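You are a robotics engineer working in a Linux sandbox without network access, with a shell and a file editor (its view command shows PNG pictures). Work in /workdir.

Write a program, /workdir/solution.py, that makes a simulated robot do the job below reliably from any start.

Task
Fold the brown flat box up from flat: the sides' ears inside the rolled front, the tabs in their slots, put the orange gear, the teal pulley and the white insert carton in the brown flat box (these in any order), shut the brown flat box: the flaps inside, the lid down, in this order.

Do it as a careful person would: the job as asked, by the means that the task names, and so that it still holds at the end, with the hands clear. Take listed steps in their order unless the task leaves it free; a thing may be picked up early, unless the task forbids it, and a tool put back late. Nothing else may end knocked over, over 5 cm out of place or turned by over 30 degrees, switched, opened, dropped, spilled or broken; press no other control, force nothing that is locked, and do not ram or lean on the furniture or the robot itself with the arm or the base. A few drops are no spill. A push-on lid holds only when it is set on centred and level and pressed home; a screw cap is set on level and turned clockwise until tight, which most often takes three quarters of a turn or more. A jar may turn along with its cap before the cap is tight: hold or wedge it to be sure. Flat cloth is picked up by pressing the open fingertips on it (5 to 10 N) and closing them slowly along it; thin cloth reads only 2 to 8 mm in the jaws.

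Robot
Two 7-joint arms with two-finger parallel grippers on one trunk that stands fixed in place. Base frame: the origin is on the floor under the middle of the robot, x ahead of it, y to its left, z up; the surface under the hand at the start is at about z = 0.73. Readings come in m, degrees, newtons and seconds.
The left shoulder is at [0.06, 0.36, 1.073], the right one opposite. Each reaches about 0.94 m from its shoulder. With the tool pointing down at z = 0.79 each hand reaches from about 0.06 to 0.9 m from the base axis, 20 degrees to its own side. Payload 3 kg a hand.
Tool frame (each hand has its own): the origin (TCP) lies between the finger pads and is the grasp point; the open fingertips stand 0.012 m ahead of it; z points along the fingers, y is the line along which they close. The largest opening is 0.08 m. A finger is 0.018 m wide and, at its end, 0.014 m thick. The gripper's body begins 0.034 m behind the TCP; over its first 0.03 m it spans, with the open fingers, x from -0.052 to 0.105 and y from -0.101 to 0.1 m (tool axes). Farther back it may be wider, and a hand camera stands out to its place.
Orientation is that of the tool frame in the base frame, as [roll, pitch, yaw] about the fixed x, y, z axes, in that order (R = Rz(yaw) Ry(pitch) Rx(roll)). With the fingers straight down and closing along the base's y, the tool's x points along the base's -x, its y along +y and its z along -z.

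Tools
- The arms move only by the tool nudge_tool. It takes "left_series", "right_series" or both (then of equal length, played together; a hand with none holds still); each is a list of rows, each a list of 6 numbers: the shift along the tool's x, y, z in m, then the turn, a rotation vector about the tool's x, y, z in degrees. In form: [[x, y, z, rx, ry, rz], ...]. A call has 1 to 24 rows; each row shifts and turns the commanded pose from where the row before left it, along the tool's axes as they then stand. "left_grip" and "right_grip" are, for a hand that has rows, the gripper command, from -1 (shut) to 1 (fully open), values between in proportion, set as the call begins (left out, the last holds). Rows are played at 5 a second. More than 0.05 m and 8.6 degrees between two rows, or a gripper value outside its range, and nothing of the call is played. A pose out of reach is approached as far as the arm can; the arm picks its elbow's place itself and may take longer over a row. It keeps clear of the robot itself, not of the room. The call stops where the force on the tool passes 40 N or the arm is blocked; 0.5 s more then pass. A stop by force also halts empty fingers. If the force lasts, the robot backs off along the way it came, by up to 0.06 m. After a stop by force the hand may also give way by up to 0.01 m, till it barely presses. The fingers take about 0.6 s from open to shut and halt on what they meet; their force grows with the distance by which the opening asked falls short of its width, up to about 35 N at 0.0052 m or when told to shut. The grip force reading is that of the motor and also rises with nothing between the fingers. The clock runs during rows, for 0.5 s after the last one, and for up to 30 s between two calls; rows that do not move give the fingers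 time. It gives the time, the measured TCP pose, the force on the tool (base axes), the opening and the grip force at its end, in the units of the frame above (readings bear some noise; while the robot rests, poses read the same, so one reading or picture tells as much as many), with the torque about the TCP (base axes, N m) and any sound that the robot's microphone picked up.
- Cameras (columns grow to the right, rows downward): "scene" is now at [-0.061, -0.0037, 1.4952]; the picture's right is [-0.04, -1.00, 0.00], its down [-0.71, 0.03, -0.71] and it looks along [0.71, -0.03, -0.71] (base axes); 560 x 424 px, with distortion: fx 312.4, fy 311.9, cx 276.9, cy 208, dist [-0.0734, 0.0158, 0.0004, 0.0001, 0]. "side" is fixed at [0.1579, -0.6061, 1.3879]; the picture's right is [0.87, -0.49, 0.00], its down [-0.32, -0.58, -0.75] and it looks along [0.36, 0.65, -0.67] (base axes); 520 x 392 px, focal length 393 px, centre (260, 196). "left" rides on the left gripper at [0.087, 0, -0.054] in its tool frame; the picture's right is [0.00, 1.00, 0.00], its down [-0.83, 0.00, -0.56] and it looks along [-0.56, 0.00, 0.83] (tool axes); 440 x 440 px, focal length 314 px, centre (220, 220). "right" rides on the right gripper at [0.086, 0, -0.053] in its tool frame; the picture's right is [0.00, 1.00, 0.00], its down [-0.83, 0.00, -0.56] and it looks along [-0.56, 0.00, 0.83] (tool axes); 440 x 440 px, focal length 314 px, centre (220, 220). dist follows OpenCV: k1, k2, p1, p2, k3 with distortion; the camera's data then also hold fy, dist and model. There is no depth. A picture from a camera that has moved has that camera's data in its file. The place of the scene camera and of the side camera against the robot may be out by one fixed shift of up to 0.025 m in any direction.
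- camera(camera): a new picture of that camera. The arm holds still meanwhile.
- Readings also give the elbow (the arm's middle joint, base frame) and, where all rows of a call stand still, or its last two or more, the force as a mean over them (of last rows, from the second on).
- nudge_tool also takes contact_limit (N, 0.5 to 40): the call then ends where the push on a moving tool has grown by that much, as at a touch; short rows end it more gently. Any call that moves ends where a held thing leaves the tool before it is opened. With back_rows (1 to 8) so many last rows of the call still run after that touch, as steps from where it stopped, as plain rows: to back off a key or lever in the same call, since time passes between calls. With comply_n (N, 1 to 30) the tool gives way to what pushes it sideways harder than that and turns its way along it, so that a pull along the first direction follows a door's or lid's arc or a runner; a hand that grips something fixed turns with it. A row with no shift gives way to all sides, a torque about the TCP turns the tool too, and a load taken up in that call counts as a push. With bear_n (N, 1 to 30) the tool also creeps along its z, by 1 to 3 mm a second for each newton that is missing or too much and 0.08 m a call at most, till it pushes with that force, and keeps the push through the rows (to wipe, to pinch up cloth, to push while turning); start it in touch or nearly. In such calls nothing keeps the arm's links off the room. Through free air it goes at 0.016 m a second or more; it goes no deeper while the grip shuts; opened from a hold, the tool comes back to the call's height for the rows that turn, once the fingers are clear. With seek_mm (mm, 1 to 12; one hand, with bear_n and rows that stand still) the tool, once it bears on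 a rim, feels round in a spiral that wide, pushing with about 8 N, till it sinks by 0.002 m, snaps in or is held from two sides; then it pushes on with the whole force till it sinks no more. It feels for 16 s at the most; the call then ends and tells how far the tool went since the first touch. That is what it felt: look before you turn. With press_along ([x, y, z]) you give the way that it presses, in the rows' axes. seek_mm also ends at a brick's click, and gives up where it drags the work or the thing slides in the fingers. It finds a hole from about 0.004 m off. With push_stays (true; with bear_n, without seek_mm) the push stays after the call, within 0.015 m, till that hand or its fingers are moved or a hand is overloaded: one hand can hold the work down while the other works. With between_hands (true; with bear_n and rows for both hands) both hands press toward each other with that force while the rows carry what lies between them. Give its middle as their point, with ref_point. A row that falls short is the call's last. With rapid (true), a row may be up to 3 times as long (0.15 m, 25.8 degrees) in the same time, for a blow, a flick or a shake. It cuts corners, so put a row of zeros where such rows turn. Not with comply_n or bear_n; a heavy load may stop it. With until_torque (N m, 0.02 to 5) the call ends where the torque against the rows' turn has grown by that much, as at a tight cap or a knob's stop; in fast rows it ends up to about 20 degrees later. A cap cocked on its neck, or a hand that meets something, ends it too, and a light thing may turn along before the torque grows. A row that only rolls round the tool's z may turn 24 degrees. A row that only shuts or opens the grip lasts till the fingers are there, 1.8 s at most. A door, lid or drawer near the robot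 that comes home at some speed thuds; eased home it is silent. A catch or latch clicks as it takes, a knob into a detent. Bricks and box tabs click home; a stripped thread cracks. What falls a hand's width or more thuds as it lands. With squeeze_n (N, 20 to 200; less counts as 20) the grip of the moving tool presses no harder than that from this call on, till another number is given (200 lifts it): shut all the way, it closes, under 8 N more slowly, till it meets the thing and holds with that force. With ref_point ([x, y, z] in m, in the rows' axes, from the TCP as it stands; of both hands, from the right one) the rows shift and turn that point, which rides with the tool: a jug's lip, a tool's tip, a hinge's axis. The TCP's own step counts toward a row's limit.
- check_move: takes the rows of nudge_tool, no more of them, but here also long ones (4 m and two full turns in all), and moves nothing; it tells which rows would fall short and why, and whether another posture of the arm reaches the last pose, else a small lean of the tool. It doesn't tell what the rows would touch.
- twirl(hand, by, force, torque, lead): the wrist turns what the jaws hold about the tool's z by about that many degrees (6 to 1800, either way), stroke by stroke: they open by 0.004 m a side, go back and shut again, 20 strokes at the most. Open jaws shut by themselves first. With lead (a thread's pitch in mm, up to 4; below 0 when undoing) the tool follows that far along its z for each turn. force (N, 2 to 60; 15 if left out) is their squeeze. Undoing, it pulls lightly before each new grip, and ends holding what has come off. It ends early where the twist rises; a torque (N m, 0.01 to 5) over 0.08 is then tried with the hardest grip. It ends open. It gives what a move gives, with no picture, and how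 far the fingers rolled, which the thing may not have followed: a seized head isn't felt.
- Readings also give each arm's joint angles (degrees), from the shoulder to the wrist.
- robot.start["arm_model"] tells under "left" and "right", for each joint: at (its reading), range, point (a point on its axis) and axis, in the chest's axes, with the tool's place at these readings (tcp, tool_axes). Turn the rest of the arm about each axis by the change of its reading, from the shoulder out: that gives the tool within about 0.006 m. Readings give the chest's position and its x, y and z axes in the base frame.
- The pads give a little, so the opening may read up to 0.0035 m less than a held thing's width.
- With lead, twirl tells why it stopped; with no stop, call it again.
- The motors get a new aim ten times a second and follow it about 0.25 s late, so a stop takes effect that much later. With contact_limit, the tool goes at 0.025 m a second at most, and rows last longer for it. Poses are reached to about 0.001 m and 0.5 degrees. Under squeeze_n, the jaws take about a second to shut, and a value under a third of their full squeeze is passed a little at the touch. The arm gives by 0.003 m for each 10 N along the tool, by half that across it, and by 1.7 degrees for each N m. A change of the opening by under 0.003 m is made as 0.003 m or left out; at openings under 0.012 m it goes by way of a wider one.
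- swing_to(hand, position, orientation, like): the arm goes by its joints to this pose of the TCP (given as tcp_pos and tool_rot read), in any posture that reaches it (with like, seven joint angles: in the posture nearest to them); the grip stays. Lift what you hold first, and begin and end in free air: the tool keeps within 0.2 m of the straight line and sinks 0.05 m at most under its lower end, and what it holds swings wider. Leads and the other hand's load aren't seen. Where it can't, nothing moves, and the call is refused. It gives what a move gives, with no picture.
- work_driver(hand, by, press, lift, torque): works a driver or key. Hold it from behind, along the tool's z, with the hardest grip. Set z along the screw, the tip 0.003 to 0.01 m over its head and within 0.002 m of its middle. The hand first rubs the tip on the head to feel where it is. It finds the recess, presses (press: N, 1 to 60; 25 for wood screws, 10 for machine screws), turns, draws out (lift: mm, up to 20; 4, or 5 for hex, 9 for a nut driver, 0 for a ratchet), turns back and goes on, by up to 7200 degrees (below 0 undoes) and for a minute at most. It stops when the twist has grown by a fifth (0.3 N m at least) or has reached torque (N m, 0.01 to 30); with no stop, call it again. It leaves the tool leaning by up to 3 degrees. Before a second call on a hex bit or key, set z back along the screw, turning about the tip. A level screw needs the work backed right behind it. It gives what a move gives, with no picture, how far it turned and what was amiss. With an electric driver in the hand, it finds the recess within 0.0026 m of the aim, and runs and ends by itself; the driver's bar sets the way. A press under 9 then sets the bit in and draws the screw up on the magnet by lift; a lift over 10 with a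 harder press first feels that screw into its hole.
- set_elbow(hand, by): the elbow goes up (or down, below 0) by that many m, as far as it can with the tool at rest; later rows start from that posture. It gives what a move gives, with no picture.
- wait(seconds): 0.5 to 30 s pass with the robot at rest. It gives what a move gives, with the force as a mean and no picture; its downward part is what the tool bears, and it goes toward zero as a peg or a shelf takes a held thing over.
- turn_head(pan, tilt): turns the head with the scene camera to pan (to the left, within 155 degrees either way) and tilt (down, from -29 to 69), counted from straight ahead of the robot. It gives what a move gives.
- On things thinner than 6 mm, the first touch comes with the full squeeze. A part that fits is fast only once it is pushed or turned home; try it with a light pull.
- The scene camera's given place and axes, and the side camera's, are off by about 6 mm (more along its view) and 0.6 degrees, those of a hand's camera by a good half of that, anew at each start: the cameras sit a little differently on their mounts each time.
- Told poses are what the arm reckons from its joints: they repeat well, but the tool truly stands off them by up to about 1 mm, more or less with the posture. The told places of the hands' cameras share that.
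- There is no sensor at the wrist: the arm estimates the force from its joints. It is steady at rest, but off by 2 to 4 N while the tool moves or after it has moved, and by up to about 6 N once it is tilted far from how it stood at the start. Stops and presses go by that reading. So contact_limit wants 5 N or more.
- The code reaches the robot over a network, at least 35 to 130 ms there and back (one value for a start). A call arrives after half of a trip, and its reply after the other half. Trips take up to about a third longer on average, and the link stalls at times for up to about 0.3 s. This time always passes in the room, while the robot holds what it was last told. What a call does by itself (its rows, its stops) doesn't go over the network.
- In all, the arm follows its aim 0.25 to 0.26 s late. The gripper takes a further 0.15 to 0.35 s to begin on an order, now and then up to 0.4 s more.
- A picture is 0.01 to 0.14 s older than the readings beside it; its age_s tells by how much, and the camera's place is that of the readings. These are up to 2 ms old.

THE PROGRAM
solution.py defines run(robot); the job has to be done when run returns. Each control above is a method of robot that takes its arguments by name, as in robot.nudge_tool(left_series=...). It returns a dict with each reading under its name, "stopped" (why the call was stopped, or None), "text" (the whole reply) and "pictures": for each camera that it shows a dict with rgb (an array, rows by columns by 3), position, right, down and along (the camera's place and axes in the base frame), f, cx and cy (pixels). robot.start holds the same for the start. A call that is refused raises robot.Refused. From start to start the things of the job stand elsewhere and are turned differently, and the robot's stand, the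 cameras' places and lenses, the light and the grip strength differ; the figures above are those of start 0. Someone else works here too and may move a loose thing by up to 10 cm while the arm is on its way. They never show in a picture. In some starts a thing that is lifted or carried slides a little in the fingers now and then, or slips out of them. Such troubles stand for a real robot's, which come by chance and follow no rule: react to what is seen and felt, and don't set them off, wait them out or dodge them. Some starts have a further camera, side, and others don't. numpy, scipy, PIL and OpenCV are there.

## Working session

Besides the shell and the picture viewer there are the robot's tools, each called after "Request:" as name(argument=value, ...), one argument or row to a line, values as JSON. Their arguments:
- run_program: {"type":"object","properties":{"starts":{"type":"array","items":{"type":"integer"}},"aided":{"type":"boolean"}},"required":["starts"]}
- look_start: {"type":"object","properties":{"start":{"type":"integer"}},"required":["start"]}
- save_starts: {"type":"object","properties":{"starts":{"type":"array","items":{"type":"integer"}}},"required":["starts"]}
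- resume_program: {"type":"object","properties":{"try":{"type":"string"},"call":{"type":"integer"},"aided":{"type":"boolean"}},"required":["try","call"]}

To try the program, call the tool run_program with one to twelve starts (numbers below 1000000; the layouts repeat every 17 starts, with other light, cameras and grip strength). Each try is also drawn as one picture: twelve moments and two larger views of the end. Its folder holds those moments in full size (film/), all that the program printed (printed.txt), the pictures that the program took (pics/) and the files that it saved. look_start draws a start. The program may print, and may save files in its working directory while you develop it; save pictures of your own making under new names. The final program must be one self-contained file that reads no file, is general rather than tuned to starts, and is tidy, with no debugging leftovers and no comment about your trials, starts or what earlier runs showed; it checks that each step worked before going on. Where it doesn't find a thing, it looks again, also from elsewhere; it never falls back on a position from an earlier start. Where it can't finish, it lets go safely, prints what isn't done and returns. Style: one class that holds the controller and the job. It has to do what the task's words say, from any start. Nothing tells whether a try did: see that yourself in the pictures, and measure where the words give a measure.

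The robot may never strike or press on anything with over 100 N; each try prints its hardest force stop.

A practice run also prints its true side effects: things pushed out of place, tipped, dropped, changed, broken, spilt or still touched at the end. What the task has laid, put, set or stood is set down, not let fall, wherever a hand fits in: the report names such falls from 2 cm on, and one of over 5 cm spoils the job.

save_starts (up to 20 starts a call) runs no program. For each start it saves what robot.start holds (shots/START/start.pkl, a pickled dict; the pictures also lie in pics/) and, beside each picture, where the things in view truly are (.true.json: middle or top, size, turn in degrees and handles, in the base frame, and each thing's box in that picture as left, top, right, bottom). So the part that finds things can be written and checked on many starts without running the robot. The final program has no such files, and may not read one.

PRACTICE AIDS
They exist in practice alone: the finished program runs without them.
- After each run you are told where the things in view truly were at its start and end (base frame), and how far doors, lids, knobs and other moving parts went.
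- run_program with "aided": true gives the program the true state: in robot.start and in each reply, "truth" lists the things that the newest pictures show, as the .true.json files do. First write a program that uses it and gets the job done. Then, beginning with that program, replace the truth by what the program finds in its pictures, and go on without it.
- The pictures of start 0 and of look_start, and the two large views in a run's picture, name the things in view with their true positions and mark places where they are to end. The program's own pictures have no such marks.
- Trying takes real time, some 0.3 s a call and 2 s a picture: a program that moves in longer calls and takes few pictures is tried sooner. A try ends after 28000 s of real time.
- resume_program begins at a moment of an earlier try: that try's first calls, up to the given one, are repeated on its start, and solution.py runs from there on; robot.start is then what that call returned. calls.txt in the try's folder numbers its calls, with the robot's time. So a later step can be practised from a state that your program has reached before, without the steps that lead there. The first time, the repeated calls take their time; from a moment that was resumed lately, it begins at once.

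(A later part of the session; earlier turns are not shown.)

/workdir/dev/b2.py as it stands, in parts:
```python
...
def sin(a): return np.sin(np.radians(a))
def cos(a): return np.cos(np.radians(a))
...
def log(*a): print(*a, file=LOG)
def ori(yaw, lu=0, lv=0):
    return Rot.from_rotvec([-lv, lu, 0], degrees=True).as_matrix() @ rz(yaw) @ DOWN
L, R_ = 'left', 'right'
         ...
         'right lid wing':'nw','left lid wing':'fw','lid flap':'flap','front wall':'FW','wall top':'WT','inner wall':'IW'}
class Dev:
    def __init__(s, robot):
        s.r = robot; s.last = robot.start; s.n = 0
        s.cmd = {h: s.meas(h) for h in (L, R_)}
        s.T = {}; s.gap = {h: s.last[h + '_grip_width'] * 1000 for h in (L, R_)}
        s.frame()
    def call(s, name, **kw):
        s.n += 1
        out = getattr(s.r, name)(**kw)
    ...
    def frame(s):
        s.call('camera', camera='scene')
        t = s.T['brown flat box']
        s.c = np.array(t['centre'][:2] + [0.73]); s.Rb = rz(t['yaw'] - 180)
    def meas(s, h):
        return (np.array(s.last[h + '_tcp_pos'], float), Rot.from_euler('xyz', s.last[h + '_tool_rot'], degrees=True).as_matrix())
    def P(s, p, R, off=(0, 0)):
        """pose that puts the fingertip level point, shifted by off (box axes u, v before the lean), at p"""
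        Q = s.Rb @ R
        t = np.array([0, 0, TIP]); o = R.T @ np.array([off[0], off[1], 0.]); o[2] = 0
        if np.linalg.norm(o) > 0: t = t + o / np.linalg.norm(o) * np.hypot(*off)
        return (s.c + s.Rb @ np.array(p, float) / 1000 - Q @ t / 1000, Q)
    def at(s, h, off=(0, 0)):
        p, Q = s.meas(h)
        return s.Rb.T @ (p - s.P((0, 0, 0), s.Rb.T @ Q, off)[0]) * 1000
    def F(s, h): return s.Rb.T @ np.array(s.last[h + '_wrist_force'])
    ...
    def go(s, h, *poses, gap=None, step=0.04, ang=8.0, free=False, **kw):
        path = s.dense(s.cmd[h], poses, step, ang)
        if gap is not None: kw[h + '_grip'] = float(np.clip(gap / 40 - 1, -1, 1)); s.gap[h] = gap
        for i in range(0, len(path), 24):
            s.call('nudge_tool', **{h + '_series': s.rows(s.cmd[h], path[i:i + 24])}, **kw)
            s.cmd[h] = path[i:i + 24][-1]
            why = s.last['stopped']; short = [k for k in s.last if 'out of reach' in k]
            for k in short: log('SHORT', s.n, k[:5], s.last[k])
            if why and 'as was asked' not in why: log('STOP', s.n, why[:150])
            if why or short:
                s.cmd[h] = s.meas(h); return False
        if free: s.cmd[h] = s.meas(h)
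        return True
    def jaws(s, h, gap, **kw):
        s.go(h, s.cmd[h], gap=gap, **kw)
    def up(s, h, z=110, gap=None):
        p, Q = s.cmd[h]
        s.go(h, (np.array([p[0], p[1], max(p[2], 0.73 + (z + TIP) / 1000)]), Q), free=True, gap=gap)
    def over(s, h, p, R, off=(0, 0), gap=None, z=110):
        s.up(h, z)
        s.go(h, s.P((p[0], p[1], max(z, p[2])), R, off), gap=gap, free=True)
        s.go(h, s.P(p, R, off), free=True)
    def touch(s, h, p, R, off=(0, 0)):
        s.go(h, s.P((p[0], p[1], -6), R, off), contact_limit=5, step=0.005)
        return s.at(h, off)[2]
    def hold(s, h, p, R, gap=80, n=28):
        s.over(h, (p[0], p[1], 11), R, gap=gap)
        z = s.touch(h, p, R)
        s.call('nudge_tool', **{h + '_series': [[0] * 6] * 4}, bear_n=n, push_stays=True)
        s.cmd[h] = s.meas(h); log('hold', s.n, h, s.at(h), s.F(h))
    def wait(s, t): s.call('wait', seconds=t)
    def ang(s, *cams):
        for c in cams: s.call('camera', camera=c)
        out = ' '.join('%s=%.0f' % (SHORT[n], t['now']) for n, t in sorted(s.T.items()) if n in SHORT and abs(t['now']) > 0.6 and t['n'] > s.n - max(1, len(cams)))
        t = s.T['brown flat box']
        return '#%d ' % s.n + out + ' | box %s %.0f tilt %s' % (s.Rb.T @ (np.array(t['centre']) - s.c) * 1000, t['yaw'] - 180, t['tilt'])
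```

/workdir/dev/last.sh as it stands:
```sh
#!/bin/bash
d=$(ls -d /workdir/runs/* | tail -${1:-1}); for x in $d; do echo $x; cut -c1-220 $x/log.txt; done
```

Request:
run_program(
  starts=[11],
  aided=true,
)

```text
start 11: the program ran to its end; ended at 173 s after 94 calls; force stops 1, the hardest at 40 N; side effects: parts box is still touched; parts box back is still touched; picture: runs/019_start11/film.png
truly, at the start (base frame, m): brown flat box middle [0.605, -0.07, 0.731], turned -174.0 degrees; orange gear middle [0.524, 0.178, 0.741], turned 11.0 degrees; brown flat box inside top [0.605, -0.072, 0.733], turned -174.0 degrees; teal pulley middle [0.607, 0.193, 0.74], turned 3.0 degrees; white insert carton middle [0.776, 0.18, 0.74], turned -62.0 degrees; brown flat box back wall middle [0.617, -0.182, 0.731], turned to -0.0 degrees (shut 90.0, open 0.0); brown flat box right back ear middle [0.506, -0.194, 0.731], turned to 0.0 degrees (shut 90.0, open 0.0); brown flat box right side middle [0.493, -0.083, 0.731], turned to 0.0 degrees (shut 90.0, open 0.0); brown flat box lid middle [0.629, -0.288, 0.731], turned to 0.0 degrees (shut 90.0, open 0.0); brown flat box right lid wing middle [0.528, -0.303, 0.731], turned to 0.0 degrees (shut 90.0, open 0.0); brown flat box left back ear middle [0.729, -0.169, 0.731], turned to 0.0 degrees (shut 90.0, open 0.0); brown flat box left side middle [0.716, -0.058, 0.731], turned to 0.0 degrees (shut 90.0, open 0.0); brown flat box left lid wing middle [0.731, -0.28, 0.731], turned to 0.0 degrees (shut 90.0, open 0.0); brown flat box front wall middle [0.593, 0.041, 0.731], turned to -0.0 degrees (shut 90.0, open 0.0); brown flat box inner wall middle [0.586, 0.098, 0.731], turned to -0.0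 degrees (shut 90.0, open 0.0); brown flat box right front ear middle [0.481, 0.029, 0.731], turned to -0.0 degrees (shut 90.0, open 0.0)
truly, at the end (base frame, m): brown flat box middle [0.576, -0.075, 0.731], turned 177.0 degrees; orange gear middle [0.524, 0.178, 0.741], turned 11.0 degrees; brown flat box inside top [0.576, -0.076, 0.733], turned 177.0 degrees; teal pulley middle [0.607, 0.193, 0.74], turned 3.0 degrees; white insert carton middle [0.776, 0.18, 0.74], turned -62.0 degrees; brown flat box back wall middle [0.569, -0.187, 0.731], turned to -0.0 degrees (shut 90.0, open 0.0); brown flat box left back ear middle [0.667, -0.192, 0.755], turned to 4.5 degrees (shut 90.0, open 0.0); brown flat box left side middle [0.675, -0.08, 0.754], turned to 60.2 degrees (shut 90.0, open 0.0); brown flat box right front ear middle [0.47, 0.044, 0.732], turned to 1.0 degrees (shut 90.0, open 0.0); brown flat box front wall middle [0.582, 0.037, 0.732], turned to 0.0 degrees (shut 90.0, open 0.0); brown flat box wall top middle [0.584, 0.066, 0.732], turned to -0.0 degrees (shut 90.0, open 0.0); brown flat box lid middle [0.563, -0.294, 0.731], turned to 0.0 degrees (shut 90.0, open 0.0); brown flat box left lid wing middle [0.665, -0.303, 0.732], turned to 0.1 degrees (shut 90.0, open 0.0); brown flat box inner wall middle [0.585, 0.095, 0.732], turned to 0.1 degrees (shut 90.0, open 0.0); brown flat box right side middle [0.464, -0.068, 0.732], turned to 0.0 degrees (shut 90.0, open 0.0); brown flat box right back ear middle [0.458, -0.18, 0.732], turned to 0.0 degrees (shut 90.0, open 0.0)
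truly, parts that move: brown flat box back wall turns from 90 (shut) to 0 (open) degrees: -0 at the start, -10.9 to -0 on the way, -0 at the end; brown flat box right back ear turns from 90 (shut) to 0 (open) degrees: 0 at the start, 0 to 0 on the way, 0 at the end; brown flat box right side turns from 90 (shut) to 0 (open) degrees: 0 at the start, 0 to 6.6 on the way, 0 at the end; brown flat box lid turns from 90 (shut) to 0 (open) degrees: 0 at the start, 0 to 8.4 on the way, 0 at the end; brown flat box right lid wing turns from 90 (shut) to 0 (open) degrees: 0 at the start, 0 to 0 on the way, 0 at the end; brown flat box left back ear turns from 90 (shut) to 0 (open) degrees: 0 at the start, 0 to 19.4 on the way, 4.5 at the end; brown flat box left side turns from 90 (shut) to 0 (open) degrees: 0 at the start, 0 to 127.6 on the way, 60.2 at the end; brown flat box left lid wing turns from 90 (shut) to 0 (open) degrees: 0 at the start, 0 to 0.1 on the way, 0.1 at the end
```

```bash
cd /workdir; dev/last.sh
```

```text
/workdir/runs/019_start11
hold 6 left [ 1.1 83.7  3. ] [-7.3  7.2 29. ]
edge 0.5670480835155977 [-135.4  -72.3    0.5] [-9.3 -4.5  3.1] #11  | box [ 1.9 -1.2  1. ] -354 tilt 0
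 lift 10 [-134.4  -72.7    6.2] [-5.7 -1.9 -2.6] #12 NS=7 | box [ 1.9 -1.2  1. ] -353 tilt 0
 lift 20 [-129.4  -71.7   16.2] [-1.5 -0.5 -1. ] #13  | box [ 2.9 -1.3  1. ] -353 tilt 0
 lift 30 [-125.9  -72.    23.4] [-0.5  0.8 -0.5] #14  | box [ 2.9 -1.3  1. ] -353 tilt 0
 lift 40 [-121.6  -72.    29.8] [-1.5  0.8 -1.5] #15  | box [ 2.9 -1.3  1. ] -353 tilt 0
released #16  | box [ 2.9 -1.3  1. ] -353 tilt 0
 push 45 [-122.5  -71.6   26.2] [-1.9 -0.3 -0.8] #17  | box [ 2.9 -1.3  1. ] -353 tilt 0
 push 90 [-87.8 -71.3  42.5] [-3.2  0.2 -0.4] #18  | box [ 2.9 -1.3  1. ] -353 tilt 0
 push 135 [-57.8 -71.6  30.9] [-2.1 -0.9  0.1] #19  | box [ 2.9 -1.3  1. ] -353 tilt 0
side done #22  | box [ 2.9 -1.3  1. ] -353 tilt 0
edge 0.8985786435776743 [136.6 -74.8   2.1] [11.5 -3.6 -1.3] #27 FS=2 | box [-0.2 -2.   1. ] -354 tilt 0
 lift 10 [135.7 -74.9   8.7] [ 9.7 -4.3 -1.9] #28 FS=10 | box [-0.2 -2.   1. ] -354 tilt 0
 lift 20 [133.1 -75.1  16.6] [10.6 -5.  -2.8] #29 FS=19 | box [-0.2 -2.   1. ] -354 tilt 0
 lift 30 [126.3 -71.5  23.3] [-0.6  0.2 -1.1] #30 FS=3 | box [-0.2 -2.   1. ] -354 tilt 0
 lift 40 [121.6 -71.7  29.8] [-0.1 -0.2 -2.1] #31 FS=3 | box [-0.2 -2.   1. ] -354 tilt 0
released #32 FS=3 | box [-0.2 -2.   1. ] -354 tilt 0
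 push 45 [126.4 -72.9  28. ] [ 9.8 -4.  -0.6] #33 FS=34 | box [-1.3 -2.9  1. ] -355 tilt 0
 push 90 [ 88.7 -71.9  43.2] [ 3.  -0.8  2.2] #34 FS=86 | box [-1.3 -2.9  1. ] -355 tilt 0
 push 135 [ 60.4 -72.5  34.6] [ 5.6 -1.5  5.6] #35 FS=127 | box [-1.3 -2.9  1. ] -355 tilt 0
side done #38 FS=75 | box [-1.3 -2.9  1. ] -355 tilt 0
 ear [  91.9 -112.    32.5] [14.2 -9.2 -0.3] #42 BW=-11 FW=2 fbe=19 ffe=-3 FS=123 LID=8 nfe=2 WT=1 | box [-4.2 -1.6  5. ] -356 tilt 2
STOP 43 stopped in row 7 (right hand): the force on the tool passed its limit at 40 N (the readings are from after the stop); the commanded pose is now the me
 ear [ 95.5 -87.8  37.3] [-0.4  0.7 -0.3] #43 fbe=4 ffe=-1 FS=94 nfe=1 | box [-19.8  -7.    2. ] -360 tilt 0
 pinch [ 77.6 -57.3  32.5] [-0.3 -0.8  0.5] 0.0258 #45 fbe=4 ffe=-1 FS=95 nfe=1 | box [-29.4  -1.9   1. ] -2 tilt 0
ear done #48 fbe=4 ffe=-1 FS=80 nfe=1 | box [-31.4  -1.7   2. ] -3 tilt 0
 ear [ -86.5 -106.    32.7] [-2.  -1.  -0.3] #52 fbe=4 ffe=-1 FS=76 nfe=1 | box [-31.4  -1.7   2. ] -3 tilt 0
 ear [-86.3 -56.6  32.9] [-0.6 -1.   0.3] #53 fbe=4 ffe=-1 FS=76 nfe=1 | box [-31.4  -1.7   2. ] -3 tilt 0
 pinch [-76.5 -56.9  33.2] [-2.7  0.7 -0.5] 0.0258 #55 fbe=4 ffe=-1 FS=76 nfe=1 | box [-31.4  -1.7   2. ] -3 tilt 0
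ear done #58 fbe=4 ffe=-1 FS=76 nfe=1 | box [-31.4  -1.7   2. ] -3 tilt 0
hold 69 right [  1.  -84.3   2.8] [-9.3 -0.9 27.8]
 ear [ 87.  106.7  33. ] [0.8 3.5 2.3] #73 fbe=4 ffe=44 FS=88 | box [-30.4  -1.8   1. ] -3 tilt 0
 ear [87.9 55.9 32.3] [-0.8  2.2 -0.3] #74 fbe=4 ffe=148 FS=64 | box [-30.4  -1.8   1. ] -3 tilt 0
 pinch [77.5 56.4 32.9] [ 2.5  1.  -0.3] 0.0262 #76 fbe=4 ffe=148 FS=66 | box [-30.4  -1.8   1. ] -3 tilt 0
ear done #79 fbe=4 ffe=87 FS=60 | box [-30.4  -1.8   1. ] -3 tilt 0
 ear [-86.8 106.8  32.2] [-1.4  0.4 -0.8] #83 fbe=4 ffe=87 FS=60 nfe=1 | box [-29.4  -1.9   1. ] -3 tilt 0
SHORT 84 left  row 6 (row 6: the arm would meet the other arm; short by 0.004 m and 0.0 degrees)
 ear [-86.6  67.7  32.6] [ 0.7  1.5 -0.7] #84 fbe=4 ffe=87 FS=60 nfe=1 | box [-29.4  -1.9   1. ] -3 tilt 0
SHORT 85 left  row 1 (row 1: the arm would meet the other arm; short by 0.015 m and 0.0 degrees)
 pinch [-87.1  67.9  33. ] [ 0.6  1.2 -0.9] 0.0262 #86 fbe=4 ffe=87 FS=60 nfe=1 | box [-29.4  -1.9   1. ] -3 tilt 0
SHORT 87 left  row 1 (row 1: the arm would meet the other arm; short by 0.012 m and 0.0 degrees)
ear done #89 fbe=4 ffe=87 FS=60 nfe=1 | box [-29.4  -1.9   1. ] -3 tilt 0
end #94 fbe=4 FS=60 nfe=1 | box [-29.4  -1.9   1. ] -3 tilt 0
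```

```bash
cd /workdir
cat > dev/s1.py <<'E'
class Job(Dev):
    def lift(b, h, hinge, out, length, yaw, tops=(40, 50)):
        out = np.array(out, float); hinge = np.array(hinge, float)
        R = ori(yaw, *(2.5 * out)); off = 40 * out
        def p(d, z): return b.P((*(hinge + out * d), z), R, off)
        def d(): return (b.at(h, off)[:2] - hinge) @ out
        b.over(h, (*(hinge + out * (length + 7)), 9), R, off, gap=80)
        z0 = b.touch(h, hinge + out * (length + 7), R, off)
        for k, top in enumerate(tops):
            r = length - 5
            b.go(h, p(r, z0), step=0.004)
            if k == 0:
                e = d(); log('edge', z0, e - length, b.F(h))
                hinge = hinge + out * (e - length)
            b.go(h, *[p(r * cos(a), z0 + r * sin(a)) for a in range(0, top + 1, 5)]); log(' lift', top, b.at(h, off), b.F(h), b.ang())
            b.go(h, p(length + 9, r * sin(top)), p(length + 9, z0 + 3), free=True); log(' released', b.ang())
    def side(b, sg, h=R_, V=-72, top=145):
        R = ori(90, 2.5 * sg, 0); off = (40 * sg, 0)
        b.over(h, (146 * sg, V, 4), R, off, gap=80)
        def push(a):
            if a <= 90: return b.P((sg * (86.5 + 50.5 * cos(a) + 1.5 * sin(a) - 1), V, max(4, 1.5 + 50.5 * sin(a) - 1.5 * cos(a) - 10)), R, off)
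            return b.P((sg * (86.5 + 41 * cos(a) + 1.5 * sin(a) - 1), V, 1.5 + 41 * sin(a) - 1.5 * cos(a)), R, off)
        b.go(h, *[push(a) for a in range(15, top + 1, 10)]); log(' push', b.at(h, off), b.F(h), b.ang())
        b.wait(8)
        b.go(h, *[push(a) for a in range(top - 5, 59, -10)], free=True); log('side done', b.ang('scene'))
    def ear(b, h, su, sv, top=148):
        yaw0 = {(L, 1): -90, (L, -1): 90, (R_, 1): 90, (R_, -1): -90}[h, su] + (0 if h == L else 0)
        def p(a, r=40, z=30): return b.P((su * (87.5 - r * sin(a)), sv * (83.2 + r * cos(a)), z), ori(yaw0 + su * sv * a))
        b.over(h, (su * 95, sv * 123, 30), ori(yaw0), gap=50)
        b.go(h, p(0)); b.jaws(h, 0, squeeze_n=20); log(' grip', b.at(h), b.F(h), b.last[h + '_grip_width'], b.last[h + '_grip_force'], b.ang())
        b.go(h, *[p(a) for a in np.linspace(0, top, 20)[1:]]); log(' ear', b.at(h), b.F(h), b.ang())
        b.wait(7)
        b.go(h, *[p(a) for a in np.linspace(top, 86, 9)[1:]])
        b.jaws(h, 24); b.up(h); log('ear done', b.ang('scene'))
def run(robot):
    b = Job(robot)
    b.hold(L, (62, -10), ori(0))
    b.lift(R_, (-86.5, -45), (-1, 0), 50.5, 90)
    b.over(R_, (-100, -150, 110), ori(90))
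    b.hold(L, (-62, -10), ori(0))
    b.lift(R_, (86.5, -45), (1, 0), 50.5, 90)
    b.over(R_, (100, -150, 110), ori(90))
    b.hold(L, (0, 85), ori(0, 4, 0))
    b.frame()
    b.side(1); b.side(-1)
    b.up(R_)
    b.hold(L, (0, 172), ori(-90, 0, 5))
    b.frame()
    b.ear(R_, 1, -1); b.ear(R_, -1, -1)
    b.hold(R_, (0, -185), ori(90))
    b.frame()
    b.ear(L, 1, 1); b.ear(L, -1, 1)
    log('end', b.ang('scene', 'left', 'right', 'side'))
E
cat dev/b2.py dev/s1.py > solution.py
```

```text
(no output)
```

Request:
run_program(
  starts=[11],
  aided=true,
)

```text
start 11: the program ran to its end; ended at 197 s after 118 calls; force stops 0; side effects: parts box lid is still touched; picture: runs/020_start11/film.png
truly, at the start (base frame, m): brown flat box middle [0.605, -0.07, 0.731], turned -174.0 degrees; orange gear middle [0.524, 0.178, 0.741], turned 11.0 degrees; brown flat box inside top [0.605, -0.072, 0.733], turned -174.0 degrees; teal pulley middle [0.607, 0.193, 0.74], turned 3.0 degrees; white insert carton middle [0.776, 0.18, 0.74], turned -62.0 degrees; brown flat box back wall middle [0.617, -0.182, 0.731], turned to -0.0 degrees (shut 90.0, open 0.0); brown flat box right back ear middle [0.506, -0.194, 0.731], turned to 0.0 degrees (shut 90.0, open 0.0); brown flat box right side middle [0.493, -0.083, 0.731], turned to 0.0 degrees (shut 90.0, open 0.0); brown flat box lid middle [0.629, -0.288, 0.731], turned to 0.0 degrees (shut 90.0, open 0.0); brown flat box right lid wing middle [0.528, -0.303, 0.731], turned to 0.0 degrees (shut 90.0, open 0.0); brown flat box left back ear middle [0.729, -0.169, 0.731], turned to 0.0 degrees (shut 90.0, open 0.0); brown flat box left side middle [0.716, -0.058, 0.731], turned to 0.0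 degrees (shut 90.0, open 0.0); brown flat box left lid wing middle [0.731, -0.28, 0.731], turned to 0.0 degrees (shut 90.0, open 0.0); brown flat box front wall middle [0.593, 0.041, 0.731], turned to -0.0 degrees (shut 90.0, open 0.0); brown flat box inner wall middle [0.586, 0.098, 0.731], turned to -0.0 degrees (shut 90.0, open 0.0); brown flat box right front ear middle [0.481, 0.029, 0.731], turned to -0.0 degrees (shut 90.0, open 0.0)
truly, at the end (base frame, m): brown flat box middle [0.607, -0.071, 0.732], turned -174.0 degrees; orange gear middle [0.524, 0.178, 0.741], turned 11.0 degrees; brown flat box inside top [0.607, -0.073, 0.733], turned -174.0 degrees; teal pulley middle [0.607, 0.193, 0.74], turned 3.0 degrees; white insert carton middle [0.776, 0.18, 0.74], turned -62.0 degrees; brown flat box lid middle [0.632, -0.289, 0.731], turned to 0.0 degrees (shut 90.0, open 0.0); brown flat box back wall middle [0.62, -0.183, 0.731], turned to -0.0 degrees (shut 90.0, open 0.0); brown flat box right lid wing middle [0.531, -0.304, 0.732], turned to 0.1 degrees (shut 90.0, open 0.0); brown flat box left lid wing middle [0.733, -0.281, 0.732], turned to 0.1 degrees (shut 90.0, open 0.0); brown flat box right back ear middle [0.508, -0.195, 0.732], turned to 0.0 degrees (shut 90.0, open 0.0); brown flat box front wall middle [0.595, 0.04, 0.732], turned to 0.0 degrees (shut 90.0, open 0.0); brown flat box left back ear middle [0.731, -0.17, 0.732], turned to 0.0 degrees (shut 90.0, open 0.0); brown flat box lid flap middle [0.643, -0.391, 0.731], turned to 0.0 degrees (shut 90.0, open 0.0); brown flat box right front ear middle [0.483, 0.028, 0.731], turned to 0.0 degrees (shut 90.0, open 0.0); brown flat box wall top middle [0.592, 0.069, 0.732], turned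 to -0.1 degrees (shut 90.0, open 0.0); brown flat box inner wall middle [0.588, 0.097, 0.732], turned to 0.1 degrees (shut 90.0, open 0.0)
truly, parts that move: brown flat box back wall turns from 90 (shut) to 0 (open) degrees: -0 at the start, -0 to -0 on the way, -0 at the end; brown flat box right back ear turns from 90 (shut) to 0 (open) degrees: 0 at the start, 0 to 0 on the way, 0 at the end; brown flat box right side turns from 90 (shut) to 0 (open) degrees: 0 at the start, 0 to 0 on the way, 0 at the end; brown flat box lid turns from 90 (shut) to 0 (open) degrees: 0 at the start, 0 to 0 on the way, 0 at the end; brown flat box right lid wing turns from 90 (shut) to 0 (open) degrees: 0 at the start, 0 to 0.1 on the way, 0.1 at the end; brown flat box left back ear turns from 90 (shut) to 0 (open) degrees: 0 at the start, 0 to 0 on the way, 0 at the end; brown flat box left side turns from 90 (shut) to 0 (open) degrees: 0 at the start, 0 to 0 on the way, -0 at the end; brown flat box left lid wing turns from 90 (shut) to 0 (open) degrees: 0 at the start, 0 to 0.1 on the way, 0.1 at the end
```

```bash
cd /workdir; dev/last.sh
```

```text
/workdir/runs/020_start11
SHORT 3 left  row 10 (row 10: the arm would meet the other arm; short by 0.03 m and 0.0 degrees)
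SHORT 4 left  row 2 (row 2: the arm would meet the other arm; short by 0.025 m and 0.0 degrees)
SHORT 5 left  row 1 (row 1: the arm would meet the other arm; short by 0.005 m and 0.0 degrees)
hold 6 left [54.1  4.  47.6] [0.4 0.6 1.4]
SHORT 8 right row 1 (row 1: the arm would meet the other arm; short by 0.006 m and 4.0 degrees)
SHORT 9 right row 1 (row 1: the arm would meet the other arm; short by 0.019 m and 8.0 degrees)
SHORT 10 right row 1 (row 1: the arm would meet the other arm; short by 0.005 m and 2.0 degrees)
SHORT 11 right row 1 (row 1: the arm would meet the other arm; short by 0.004 m and 4.0 degrees)
edge 216.10000000000005 -61.0611108865575 [0.1 0.7 0.8]
SHORT 12 right row 1 (row 1: the arm would meet the other arm; short by 0.004 m and 8.0 degrees)
 lift 40 [-76.  -96.1 216.2] [0.2 0.6 0.7] #12  | box [0. 0. 1.] -354 tilt 0
SHORT 13 right row 1 (row 1: the arm would meet the other arm; short by 0.016 m and 8.0 degrees)
 released #13  | box [0. 0. 1.] -354 tilt 0
SHORT 14 right row 1 (row 1: the arm would meet the other arm; short by 0.004 m and 7.0 degrees)
SHORT 15 right row 1 (row 1: the arm would meet the other arm; short by 0.004 m and 8.0 degrees)
 lift 50 [-76.  -96.1 216.2] [0.2 0.7 0.8] #15  | box [0. 0. 1.] -354 tilt 0
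SHORT 16 right row 1 (row 1: the arm would meet the other arm; short by 0.016 m and 8.0 degrees)
 released #16  | box [0. 0. 1.] -354 tilt 0
SHORT 18 right row 1 (row 1: the arm would meet the other arm; short by 0.011 m and 8.0 degrees)
SHORT 19 right row 1 (row 1: the arm would meet the other arm; short by 0.011 m and 8.0 degrees)
SHORT 20 left  row 1 (row 1: the arm would meet the other arm; short by 0.029 m and 0.0 degrees)
SHORT 21 left  row 1 (row 1: the arm would meet the other arm; short by 0.006 m and 0.0 degrees)
SHORT 22 left  row 1 (row 1: the arm would meet the other arm; short by 0.034 m and 0.0 degrees)
SHORT 23 left  row 1 (row 1: the arm would meet the other arm; short by 0.005 m and 0.0 degrees)
hold 24 left [30.6  0.6 26.7] [-0.2 -0.4  0.5]
SHORT 26 right row 2 (row 2: the arm would meet the other arm; short by 0.009 m and 4.0 degrees)
SHORT 27 right row 1 (row 1: the arm would meet the other arm; short by 0.021 m and 7.0 degrees)
SHORT 28 right row 1 (row 1: the arm would meet the other arm; short by 0.005 m and 2.0 degrees)
SHORT 29 right row 2 (row 2: the arm would meet the other arm; short by 0.004 m and 3.0 degrees)
edge 203.33102756768957 -114.64166746720443 [-1.9 -1.4 -0.4]
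SHORT 30 right row 3 (row 3: the arm would meet the other arm; short by 0.004 m and 7.0 degrees)
 lift 40 [ 21.2 -80.8 203. ] [-2.  -1.3 -0.5] #30  | box [0. 0. 1.] -354 tilt 0
SHORT 31 right row 1 (row 1: the arm would meet the other arm; short by 0.02 m and 7.0 degrees)
 released #31  | box [0. 0. 1.] -354 tilt 0
SHORT 32 right row 1 (row 1: the arm would meet the other arm; short by 0.004 m and 7.0 degrees)
SHORT 33 right row 1 (row 1: the arm would meet the other arm; short by 0.004 m and 7.0 degrees)
 lift 50 [ 21.1 -80.7 203.1] [-2.  -1.2 -0.5] #33  | box [0. 0. 1.] -354 tilt 0
SHORT 34 right row 1 (row 1: the arm would meet the other arm; short by 0.019 m and 7.0 degrees)
 released #34  | box [0. 0. 1.] -354 tilt 0
hold 42 left [ 0.1 84.6  2.7] [-6.   8.2 28.9]
 push [ 52.4 -72.2  26.4] [ 0.8 -0.5  0.8] #47  | box [0. 0. 1.] -354 tilt 0
side done #50  | box [ 1.  -0.1  1. ] -354 tilt 0
 push [-52.7 -72.1  25.8] [-1.2  1.1  1.2] #54  | box [ 1.  -0.1  1. ] -354 tilt 0
side done #57  | box [ 1.  -0.1  1. ] -354 tilt 0
hold 63 left [ -0.  172.1   2.7] [-6.1  9.3 28.1]
 grip [  87.2 -123.5   29.6] [-1.   0.2  0.4] 0.0 21.0 #69  | box [0. 0. 2.] -354 tilt 0
 ear [ 66.6 -50.   29.7] [-1.8 -0.3  0.1] #70  | box [-0.1 -1.   2. ] -354 tilt 0
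ear done #75  | box [-0.1 -1.   2. ] -354 tilt 0
 grip [ -87.2 -123.1   29.7] [-0.7  0.1 -0.2] 0.0 21.0 #80  | box [-0.1 -1.   2. ] -354 tilt 0
 ear [-66.9 -49.   30.2] [-0.7 -0.4 -0.9] #81  | box [-0.1 -1.   2. ] -354 tilt 0
ear done #86  | box [-0.1 -1.   2. ] -354 tilt 0
hold 91 right [   0.2 -185.1    2.5] [-12.8  -1.8  29.3]
 grip [ 87.7 123.3  30. ] [ 0.3 -0.  -0.8] 0.0 9.6 #97  | box [1.1 0.9 2. ] -354 tilt 0
 ear [67.6 49.4 29.3] [0.3 0.6 0.5] #98  | box [1.1 0.9 2. ] -354 tilt 0
ear done #103  | box [1.1 0.9 2. ] -354 tilt 0
 grip [-87.2 123.2  30.4] [0.2 0.4 0.2] 0.0 16.1 #108  | box [1.1 0.9 2. ] -354 tilt 0
 ear [-66.   49.3  30.9] [ 1.2  0.7 -0.7] #109  | box [1.1 0.9 2. ] -354 tilt 0
ear done #114  | box [1.1 0.9 2. ] -354 tilt 0
end #118  | box [1.1 0.9 2. ] -354 tilt 0
```

```bash
cd /workdir; python3 - <<'E'
s=open('dev/b2.py').read()
s=s.replace("""            if why or short:
                s.cmd[h] = s.meas(h); return False""","""            if short or (why and 'as was asked' not in why): raise Abort()
            if why:
                s.cmd[h] = s.meas(h); return False""")
s=s.replace("class Dev:","class Abort(Exception): pass\nclass Dev:")
s=s.replace("bear_n=n, push_stays=True)","bear_n=n, push_stays=True, comply_n=2)")
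s+='''    def park(s, h):
        s.up(h); p, Q = s.cmd[h]
        s.go(h, (np.array([0.5, 0.33 if h == L else -0.42, 0.95]), Q), free=True)
def run(robot):
    b = Job(robot)
    try: b.main()
    except Abort: log('ABORT', b.ang('scene', 'left', 'right', 'side'))
'''
open('dev/b2.py','w').write(s)
s=open('dev/s1.py').read()
s=s.replace("def run(robot):\n    b = Job(robot)\n","    def main(b):\n     b.park(R_)\n")
i=s.index("     b.park(R_)\n")+len("     b.park(R_)\n")
s=s[:i]+''.join(' '+l for l in s[i:].splitlines(True))
s=s.replace("b.over(R_, (-100, -150, 110), ori(90))","b.over(R_, (-100, -220, 110), ori(90))").replace("b.over(R_, (100, -150, 110), ori(90))","b.over(R_, (100, -220, 110), ori(90))")
open('dev/s1.py','w').write(s)
E
cat dev/b2.py dev/s1.py > solution.py
```

```text
(no output)
```

Request:
run_program(
  starts=[11],
  aided=true,
)

```text
start 11: the program ran to its end; ended at 15 s after 14 calls; force stops 0; side effects: parts box is still touched; picture: runs/021_start11/film.png
truly, at the start (base frame, m): brown flat box middle [0.605, -0.07, 0.731], turned -174.0 degrees; orange gear middle [0.524, 0.178, 0.741], turned 11.0 degrees; brown flat box inside top [0.605, -0.072, 0.733], turned -174.0 degrees; teal pulley middle [0.607, 0.193, 0.74], turned 3.0 degrees; white insert carton middle [0.776, 0.18, 0.74], turned -62.0 degrees; brown flat box back wall middle [0.617, -0.182, 0.731], turned to -0.0 degrees (shut 90.0, open 0.0); brown flat box right back ear middle [0.506, -0.194, 0.731], turned to 0.0 degrees (shut 90.0, open 0.0); brown flat box right side middle [0.493, -0.083, 0.731], turned to 0.0 degrees (shut 90.0, open 0.0); brown flat box lid middle [0.629, -0.288, 0.731], turned to 0.0 degrees (shut 90.0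, open 0.0); brown flat box right lid wing middle [0.528, -0.303, 0.731], turned to 0.0 degrees (shut 90.0, open 0.0); brown flat box left back ear middle [0.729, -0.169, 0.731], turned to 0.0 degrees (shut 90.0, open 0.0); brown flat box left side middle [0.716, -0.058, 0.731], turned to 0.0 degrees (shut 90.0, open 0.0); brown flat box left lid wing middle [0.731, -0.28, 0.731], turned to 0.0 degrees (shut 90.0, open 0.0); brown flat box front wall middle [0.593, 0.041, 0.731], turned to -0.0 degrees (shut 90.0, open 0.0); brown flat box inner wall middle [0.586, 0.098, 0.731], turned to -0.0 degrees (shut 90.0, open 0.0); brown flat box right front ear middle [0.481, 0.029, 0.731], turned to -0.0 degrees (shut 90.0, open 0.0)
truly, at the end (base frame, m): brown flat box middle [0.606, -0.071, 0.731], turned -174.0 degrees; orange gear middle [0.524, 0.178, 0.741], turned 11.0 degrees; brown flat box inside top [0.606, -0.073, 0.733], turned -174.0 degrees; teal pulley middle [0.607, 0.193, 0.74], turned 3.0 degrees; white insert carton middle [0.776, 0.18, 0.74], turned -62.0 degrees; brown flat box left side middle [0.718, -0.059, 0.732], turned to 0.0 degrees (shut 90.0, open 0.0); brown flat box left back ear middle [0.73, -0.17, 0.732], turned to 0.0 degrees (shut 90.0, open 0.0); brown flat box back wall middle [0.619, -0.183, 0.731], turned to 0.0 degrees (shut 90.0, open 0.0); brown flat box left front ear middle [0.705, 0.053, 0.732], turned to 0.0 degrees (shut 90.0, open 0.0); brown flat box front wall middle [0.594, 0.04, 0.732], turned to 0.0 degrees (shut 90.0, open 0.0); brown flat box right back ear middle [0.507, -0.195, 0.732], turned to 0.0 degrees (shut 90.0, open 0.0); brown flat box wall top middle [0.591, 0.069, 0.732], turned to -0.0 degrees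 (shut 90.0, open 0.0); brown flat box right side middle [0.495, -0.084, 0.732], turned to 0.0 degrees (shut 90.0, open 0.0); brown flat box inner wall middle [0.587, 0.097, 0.732], turned to -0.0 degrees (shut 90.0, open 0.0); brown flat box right lid wing middle [0.53, -0.304, 0.732], turned to -0.0 degrees (shut 90.0, open 0.0); brown flat box right front ear middle [0.482, 0.028, 0.732], turned to 0.0 degrees (shut 90.0, open 0.0)
truly, parts that move: brown flat box back wall turns from 90 (shut) to 0 (open) degrees: -0 at the start, -0 to -0 on the way, 0 at the end; brown flat box right back ear turns from 90 (shut) to 0 (open) degrees: 0 at the start, 0 to 0 on the way, 0 at the end; brown flat box right side turns from 90 (shut) to 0 (open) degrees: 0 at the start, 0 to 0 on the way, 0 at the end; brown flat box lid turns from 90 (shut) to 0 (open) degrees: 0 at the start, 0 to 0 on the way, 0 at the end; brown flat box right lid wing turns from 90 (shut) to 0 (open) degrees: 0 at the start, 0 to 0 on the way, -0 at the end; brown flat box left back ear turns from 90 (shut) to 0 (open) degrees: 0 at the start, 0 to 0 on the way, 0 at the end; brown flat box left side turns from 90 (shut) to 0 (open) degrees: 0 at the start, 0 to 0 on the way, 0 at the end; brown flat box left lid wing turns from 90 (shut) to 0 (open) degrees: 0 at the start, 0 to 0 on the way, 0 at the end
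```

```bash
cd /workdir; dev/last.sh
```

```text
/workdir/runs/021_start11
hold 8 left [ 63.7 -10.9   2.5] [-4.3  4.5 26.4]
SHORT 10 right row 11 (row 11: the arm would meet the other arm; short by 0.004 m and 1.0 degrees)
ABORT #14  | box [ 0.9 -1.1  1. ] -354 tilt 0
```

```bash
cd /workdir; ls runs/021_start11/pics runs/021_start11/film; tail -5 runs/021_start11/calls.txt | cut -c1-300; cat > dev/mont.py <<'E'
import sys,cv2,numpy as np,glob
out=sys.argv[1]; ims=[cv2.imread(f) for f in sys.argv[2:]]
H=max(i.shape[0] for i in ims); W=max(i.shape[1] for i in ims)
ims=[cv2.copyMakeBorder(i,0,H-i.shape[0],0,W-i.shape[1],0) for i in ims]
n=min(3,len(ims)) if len(ims)!=4 else 2
while len(ims)%n: ims.append(ims[0]*0)
cv2.imwrite(out,np.vstack([np.hstack(ims[i:i+n]) for i in range(0,len(ims),n)]))
E
python3 dev/mont.py v/m.png $(ls runs/021_start11/pics/*.png | tail -4)
```

```text
runs/021_start11/film:
00_0s.png
01_0s.png
02_0s.png
03_0s.png
04_7s.png
05_7s.png
06_14s.png
07_14s.png
08_14s.png
09_14s.png
10_15s.png
11_15s.png

runs/021_start11/pics:
000_left.json
000_left.png
000_right.json
000_right.png
000_scene.json
000_scene.png
000_side.json
000_side.png
001_scene.json
001_scene.png
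013_scene.json
013_scene.png
014_left.json
014_left.png
015_right.json
015_right.png
016_side.json
016_side.png
10 14.4 s nudge_tool
11 14.4 s camera
12 14.5 s camera
13 14.6 s camera
14 14.7 s camera
```

View /workdir/v/m.png

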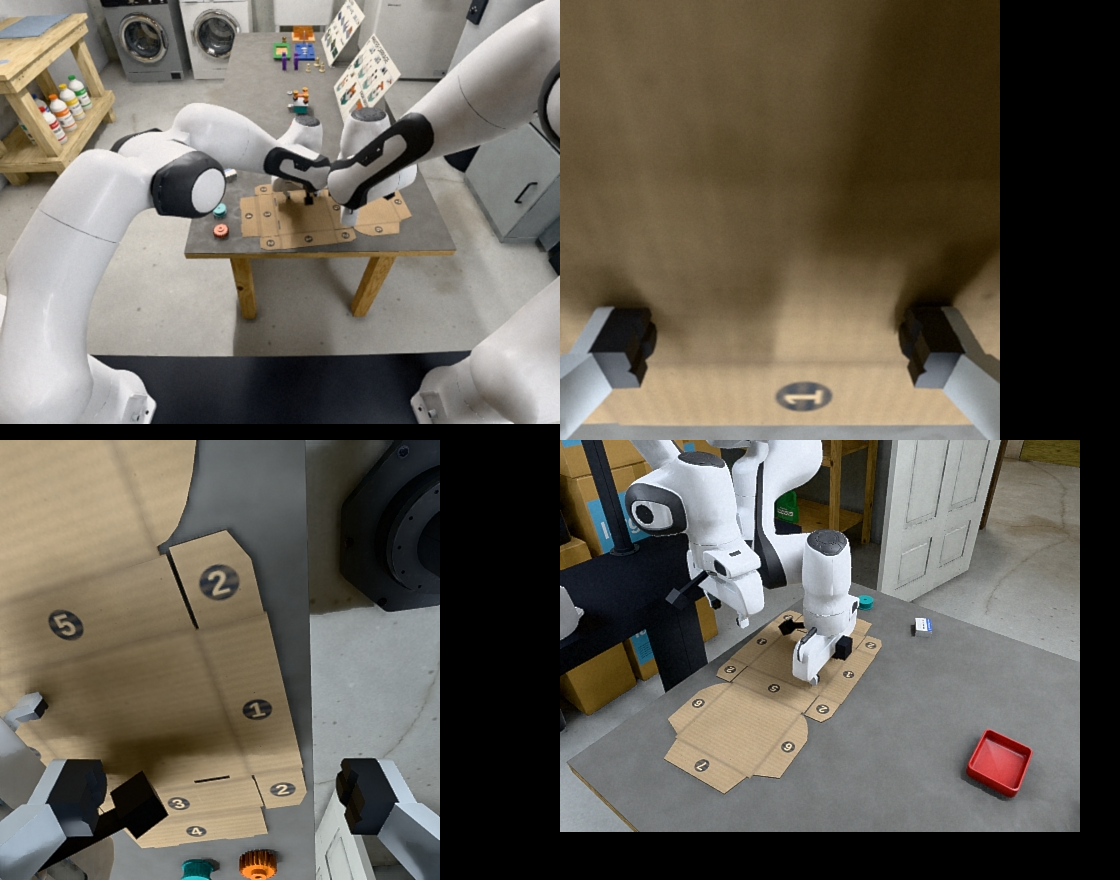

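```bash
cd /workdir; python3 - <<'E'
s=open('dev/s1.py').read()
i=s.index("    def main(b):")
s=s[:i]+'''    def main(b):
        b.park(R_)
        b.hold(L, (0, 20), ori(-90, 0, 28))
        b.lift(R_, (-86.5, -40), (-1, 0), 50.5, 90, (40, 60))
        b.lift(R_, (86.5, -40), (1, 0), 50.5, 90, (40, 60))
        b.over(R_, (100, -150, 80), ori(90))
        b.hold(L, (0, 172), ori(-90, 0, 15))
        b.frame()
        b.side(1, V=20); b.side(-1, V=20)
        b.frame()
        b.ear(R_, 1, -1); b.ear(R_, -1, -1)
        b.hold(R_, (0, -185), ori(90, 0, -15))
        b.frame()
        b.ear(L, 1, 1); b.ear(L, -1, 1)
        log('end', b.ang('scene', 'left', 'right', 'side'))
'''
open('dev/s1.py','w').write(s)
s=open('dev/b2.py').read()
s=s.replace("z=110","z=80")
open('dev/b2.py','w').write(s)
E
cat dev/b2.py dev/s1.py > solution.py
```

```text
(no output)
```

Request:
run_program(
  starts=[11],
  aided=true,
)

```text
start 11: the program ran to its end; ended at 34 s after 27 calls; force stops 1, the hardest at 40 N; side effects: parts box is still touched; picture: runs/022_start11/film.png
truly, at the start (base frame, m): brown flat box middle [0.605, -0.07, 0.731], turned -174.0 degrees; orange gear middle [0.524, 0.178, 0.741], turned 11.0 degrees; brown flat box inside top [0.605, -0.072, 0.733], turned -174.0 degrees; teal pulley middle [0.607, 0.193, 0.74], turned 3.0 degrees; white insert carton middle [0.776, 0.18, 0.74], turned -62.0 degrees; brown flat box back wall middle [0.617, -0.182, 0.731], turned to -0.0 degrees (shut 90.0, open 0.0); brown flat box right back ear middle [0.506, -0.194, 0.731], turned to 0.0 degrees (shut 90.0, open 0.0); brown flat box right side middle [0.493, -0.083, 0.731], turned to 0.0 degrees (shut 90.0, open 0.0); brown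 flat box lid middle [0.629, -0.288, 0.731], turned to 0.0 degrees (shut 90.0, open 0.0); brown flat box right lid wing middle [0.528, -0.303, 0.731], turned to 0.0 degrees (shut 90.0, open 0.0); brown flat box left back ear middle [0.729, -0.169, 0.731], turned to 0.0 degrees (shut 90.0, open 0.0); brown flat box left side middle [0.716, -0.058, 0.731], turned to 0.0 degrees (shut 90.0, open 0.0); brown flat box left lid wing middle [0.731, -0.28, 0.731], turned to 0.0 degrees (shut 90.0, open 0.0); brown flat box front wall middle [0.593, 0.041, 0.731], turned to -0.0 degrees (shut 90.0, open 0.0); brown flat box inner wall middle [0.586, 0.098, 0.731], turned to -0.0 degrees (shut 90.0, open 0.0); brown flat box right front ear middle [0.481, 0.029, 0.731], turned to -0.0 degrees (shut 90.0, open 0.0)
truly, at the end (base frame, m): brown flat box middle [0.606, -0.077, 0.731], turned -174.0 degrees; orange gear middle [0.524, 0.178, 0.741], turned 11.0 degrees; brown flat box inside top [0.606, -0.078, 0.733], turned -174.0 degrees; teal pulley middle [0.607, 0.193, 0.74], turned 3.0 degrees; white insert carton middle [0.776, 0.18, 0.74], turned -62.0 degrees; brown flat box left side middle [0.718, -0.065, 0.732], turned to 1.3 degrees (shut 90.0, open 0.0); brown flat box left back ear middle [0.729, -0.176, 0.732], turned to 0.0 degrees (shut 90.0, open 0.0); brown flat box front wall middle [0.594, 0.035, 0.732], turned to 0.0 degrees (shut 90.0, open 0.0); brown flat box wall top middle [0.591, 0.064, 0.732], turned to -0.0 degrees (shut 90.0, open 0.0); brown flat box right side middle [0.495, -0.088, 0.732], turned to 0.1 degrees (shut 90.0, open 0.0); brown flat box back wall middle [0.618, -0.188, 0.732], turned to 0.0 degrees (shut 90.0, open 0.0); brown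 flat box right front ear middle [0.483, 0.023, 0.732], turned to 0.0 degrees (shut 90.0, open 0.0); brown flat box inner wall middle [0.588, 0.092, 0.732], turned to -0.0 degrees (shut 90.0, open 0.0); brown flat box right back ear middle [0.507, -0.2, 0.732], turned to 0.0 degrees (shut 90.0, open 0.0); brown flat box left lid wing middle [0.731, -0.287, 0.732], turned to 0.0 degrees (shut 90.0, open 0.0); brown flat box lid middle [0.629, -0.295, 0.732], turned to -0.0 degrees (shut 90.0, open 0.0)
truly, parts that move: brown flat box back wall turns from 90 (shut) to 0 (open) degrees: -0 at the start, -0 to -0 on the way, 0 at the end; brown flat box right back ear turns from 90 (shut) to 0 (open) degrees: 0 at the start, 0 to 0 on the way, 0 at the end; brown flat box right side turns from 90 (shut) to 0 (open) degrees: 0 at the start, 0 to 0.1 on the way, 0.1 at the end; brown flat box lid turns from 90 (shut) to 0 (open) degrees: 0 at the start, 0 to 0 on the way, -0 at the end; brown flat box right lid wing turns from 90 (shut) to 0 (open) degrees: 0 at the start, 0 to 0 on the way, 0 at the end; brown flat box left back ear turns from 90 (shut) to 0 (open) degrees: 0 at the start, 0 to 0 on the way, 0 at the end; brown flat box left side turns from 90 (shut) to 0 (open) degrees: 0 at the start, 0 to 1.3 on the way, 1.3 at the end; brown flat box left lid wing turns from 90 (shut) to 0 (open) degrees: 0 at the start, 0 to 0 on the way, 0 at the end
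```

```bash
cd /workdir; dev/last.sh
```

```text
/workdir/runs/022_start11
hold 8 left [ 2.4 15.1  6.5] [-3.5 10.  24.7]
edge 0.6358721785250098 -2.249731728674078 [-10.5  -0.3   2.6]
 lift 40 [-118.4  -40.4   29.7] [-1.4  0.5 -2.4] #14  | box [ 5.4 -5.6  1. ] -353 tilt 0
 released #15  | box [ 5.4 -5.6  1. ] -353 tilt 0
 lift 60 [-107.7  -39.4   39.4] [-3.   0.5 -0.6] #17  | box [ 5.3 -6.6  1. ] -353 tilt 0
 released #18  | box [ 5.3 -6.6  1. ] -353 tilt 0
STOP 23 stopped in row 4 (left hand): the force on the tool passed its limit at 40 N (the readings are from after the stop); the commanded pose is now the mea
ABORT #27 FS=1 | box [ 0.3 -7.1  1. ] -354 tilt 0
```

```bash
cd /workdir
python3 - <<'E'
s=open('dev/b2.py').read()
i=s.index("    def touch(s"); j=s.index("    def wait(s")
s=s[:i]+'''    def touch(s, h, p, R, off=(0, 0), z=0):
        s.go(h, s.P((p[0], p[1], z - 2), R, off), step=0.004)
        return s.at(h, off)[2]
    def hold(s, h, p, R, gap=80, n=32):
        z = 3 + 8.8 * abs(R[2, 0]) + (gap / 2 + 14.2) * abs(R[2, 1])
        s.over(h, (p[0], p[1], z + 5), R, gap=gap)
        f0 = s.F(h)
        s.go(h, s.P((p[0], p[1], z - 3), R), step=0.004)
        for k in range(4):
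            f = s.F(h) - f0; q, Q = s.cmd[h]
            log(' press', s.Rb.T @ (q - s.meas(h)[0]) * 1000, f, f0, s.at(h))
            e = np.array([0, 0, min(n, f[2] + 14)]) - f
            if np.abs(e).max() < 2.5: break
            s.go(h, (q - s.Rb @ e * 0.00035, Q), step=0.003)
        log('hold', s.n, h, s.at(h), s.F(h), s.ang())
'''+s[j:]
open('dev/b2.py','w').write(s)
s=open('dev/s1.py').read()
s=s.replace("b.hold(L, (0, 20), ori(-90, 0, 28))","b.hold(L, (0, 40), ori(-90, 0, 15))").replace("-40), (","-45), (")
open('dev/s1.py','w').write(s)
E
cat dev/b2.py dev/s1.py > solution.py
```

```text
(no output)
```

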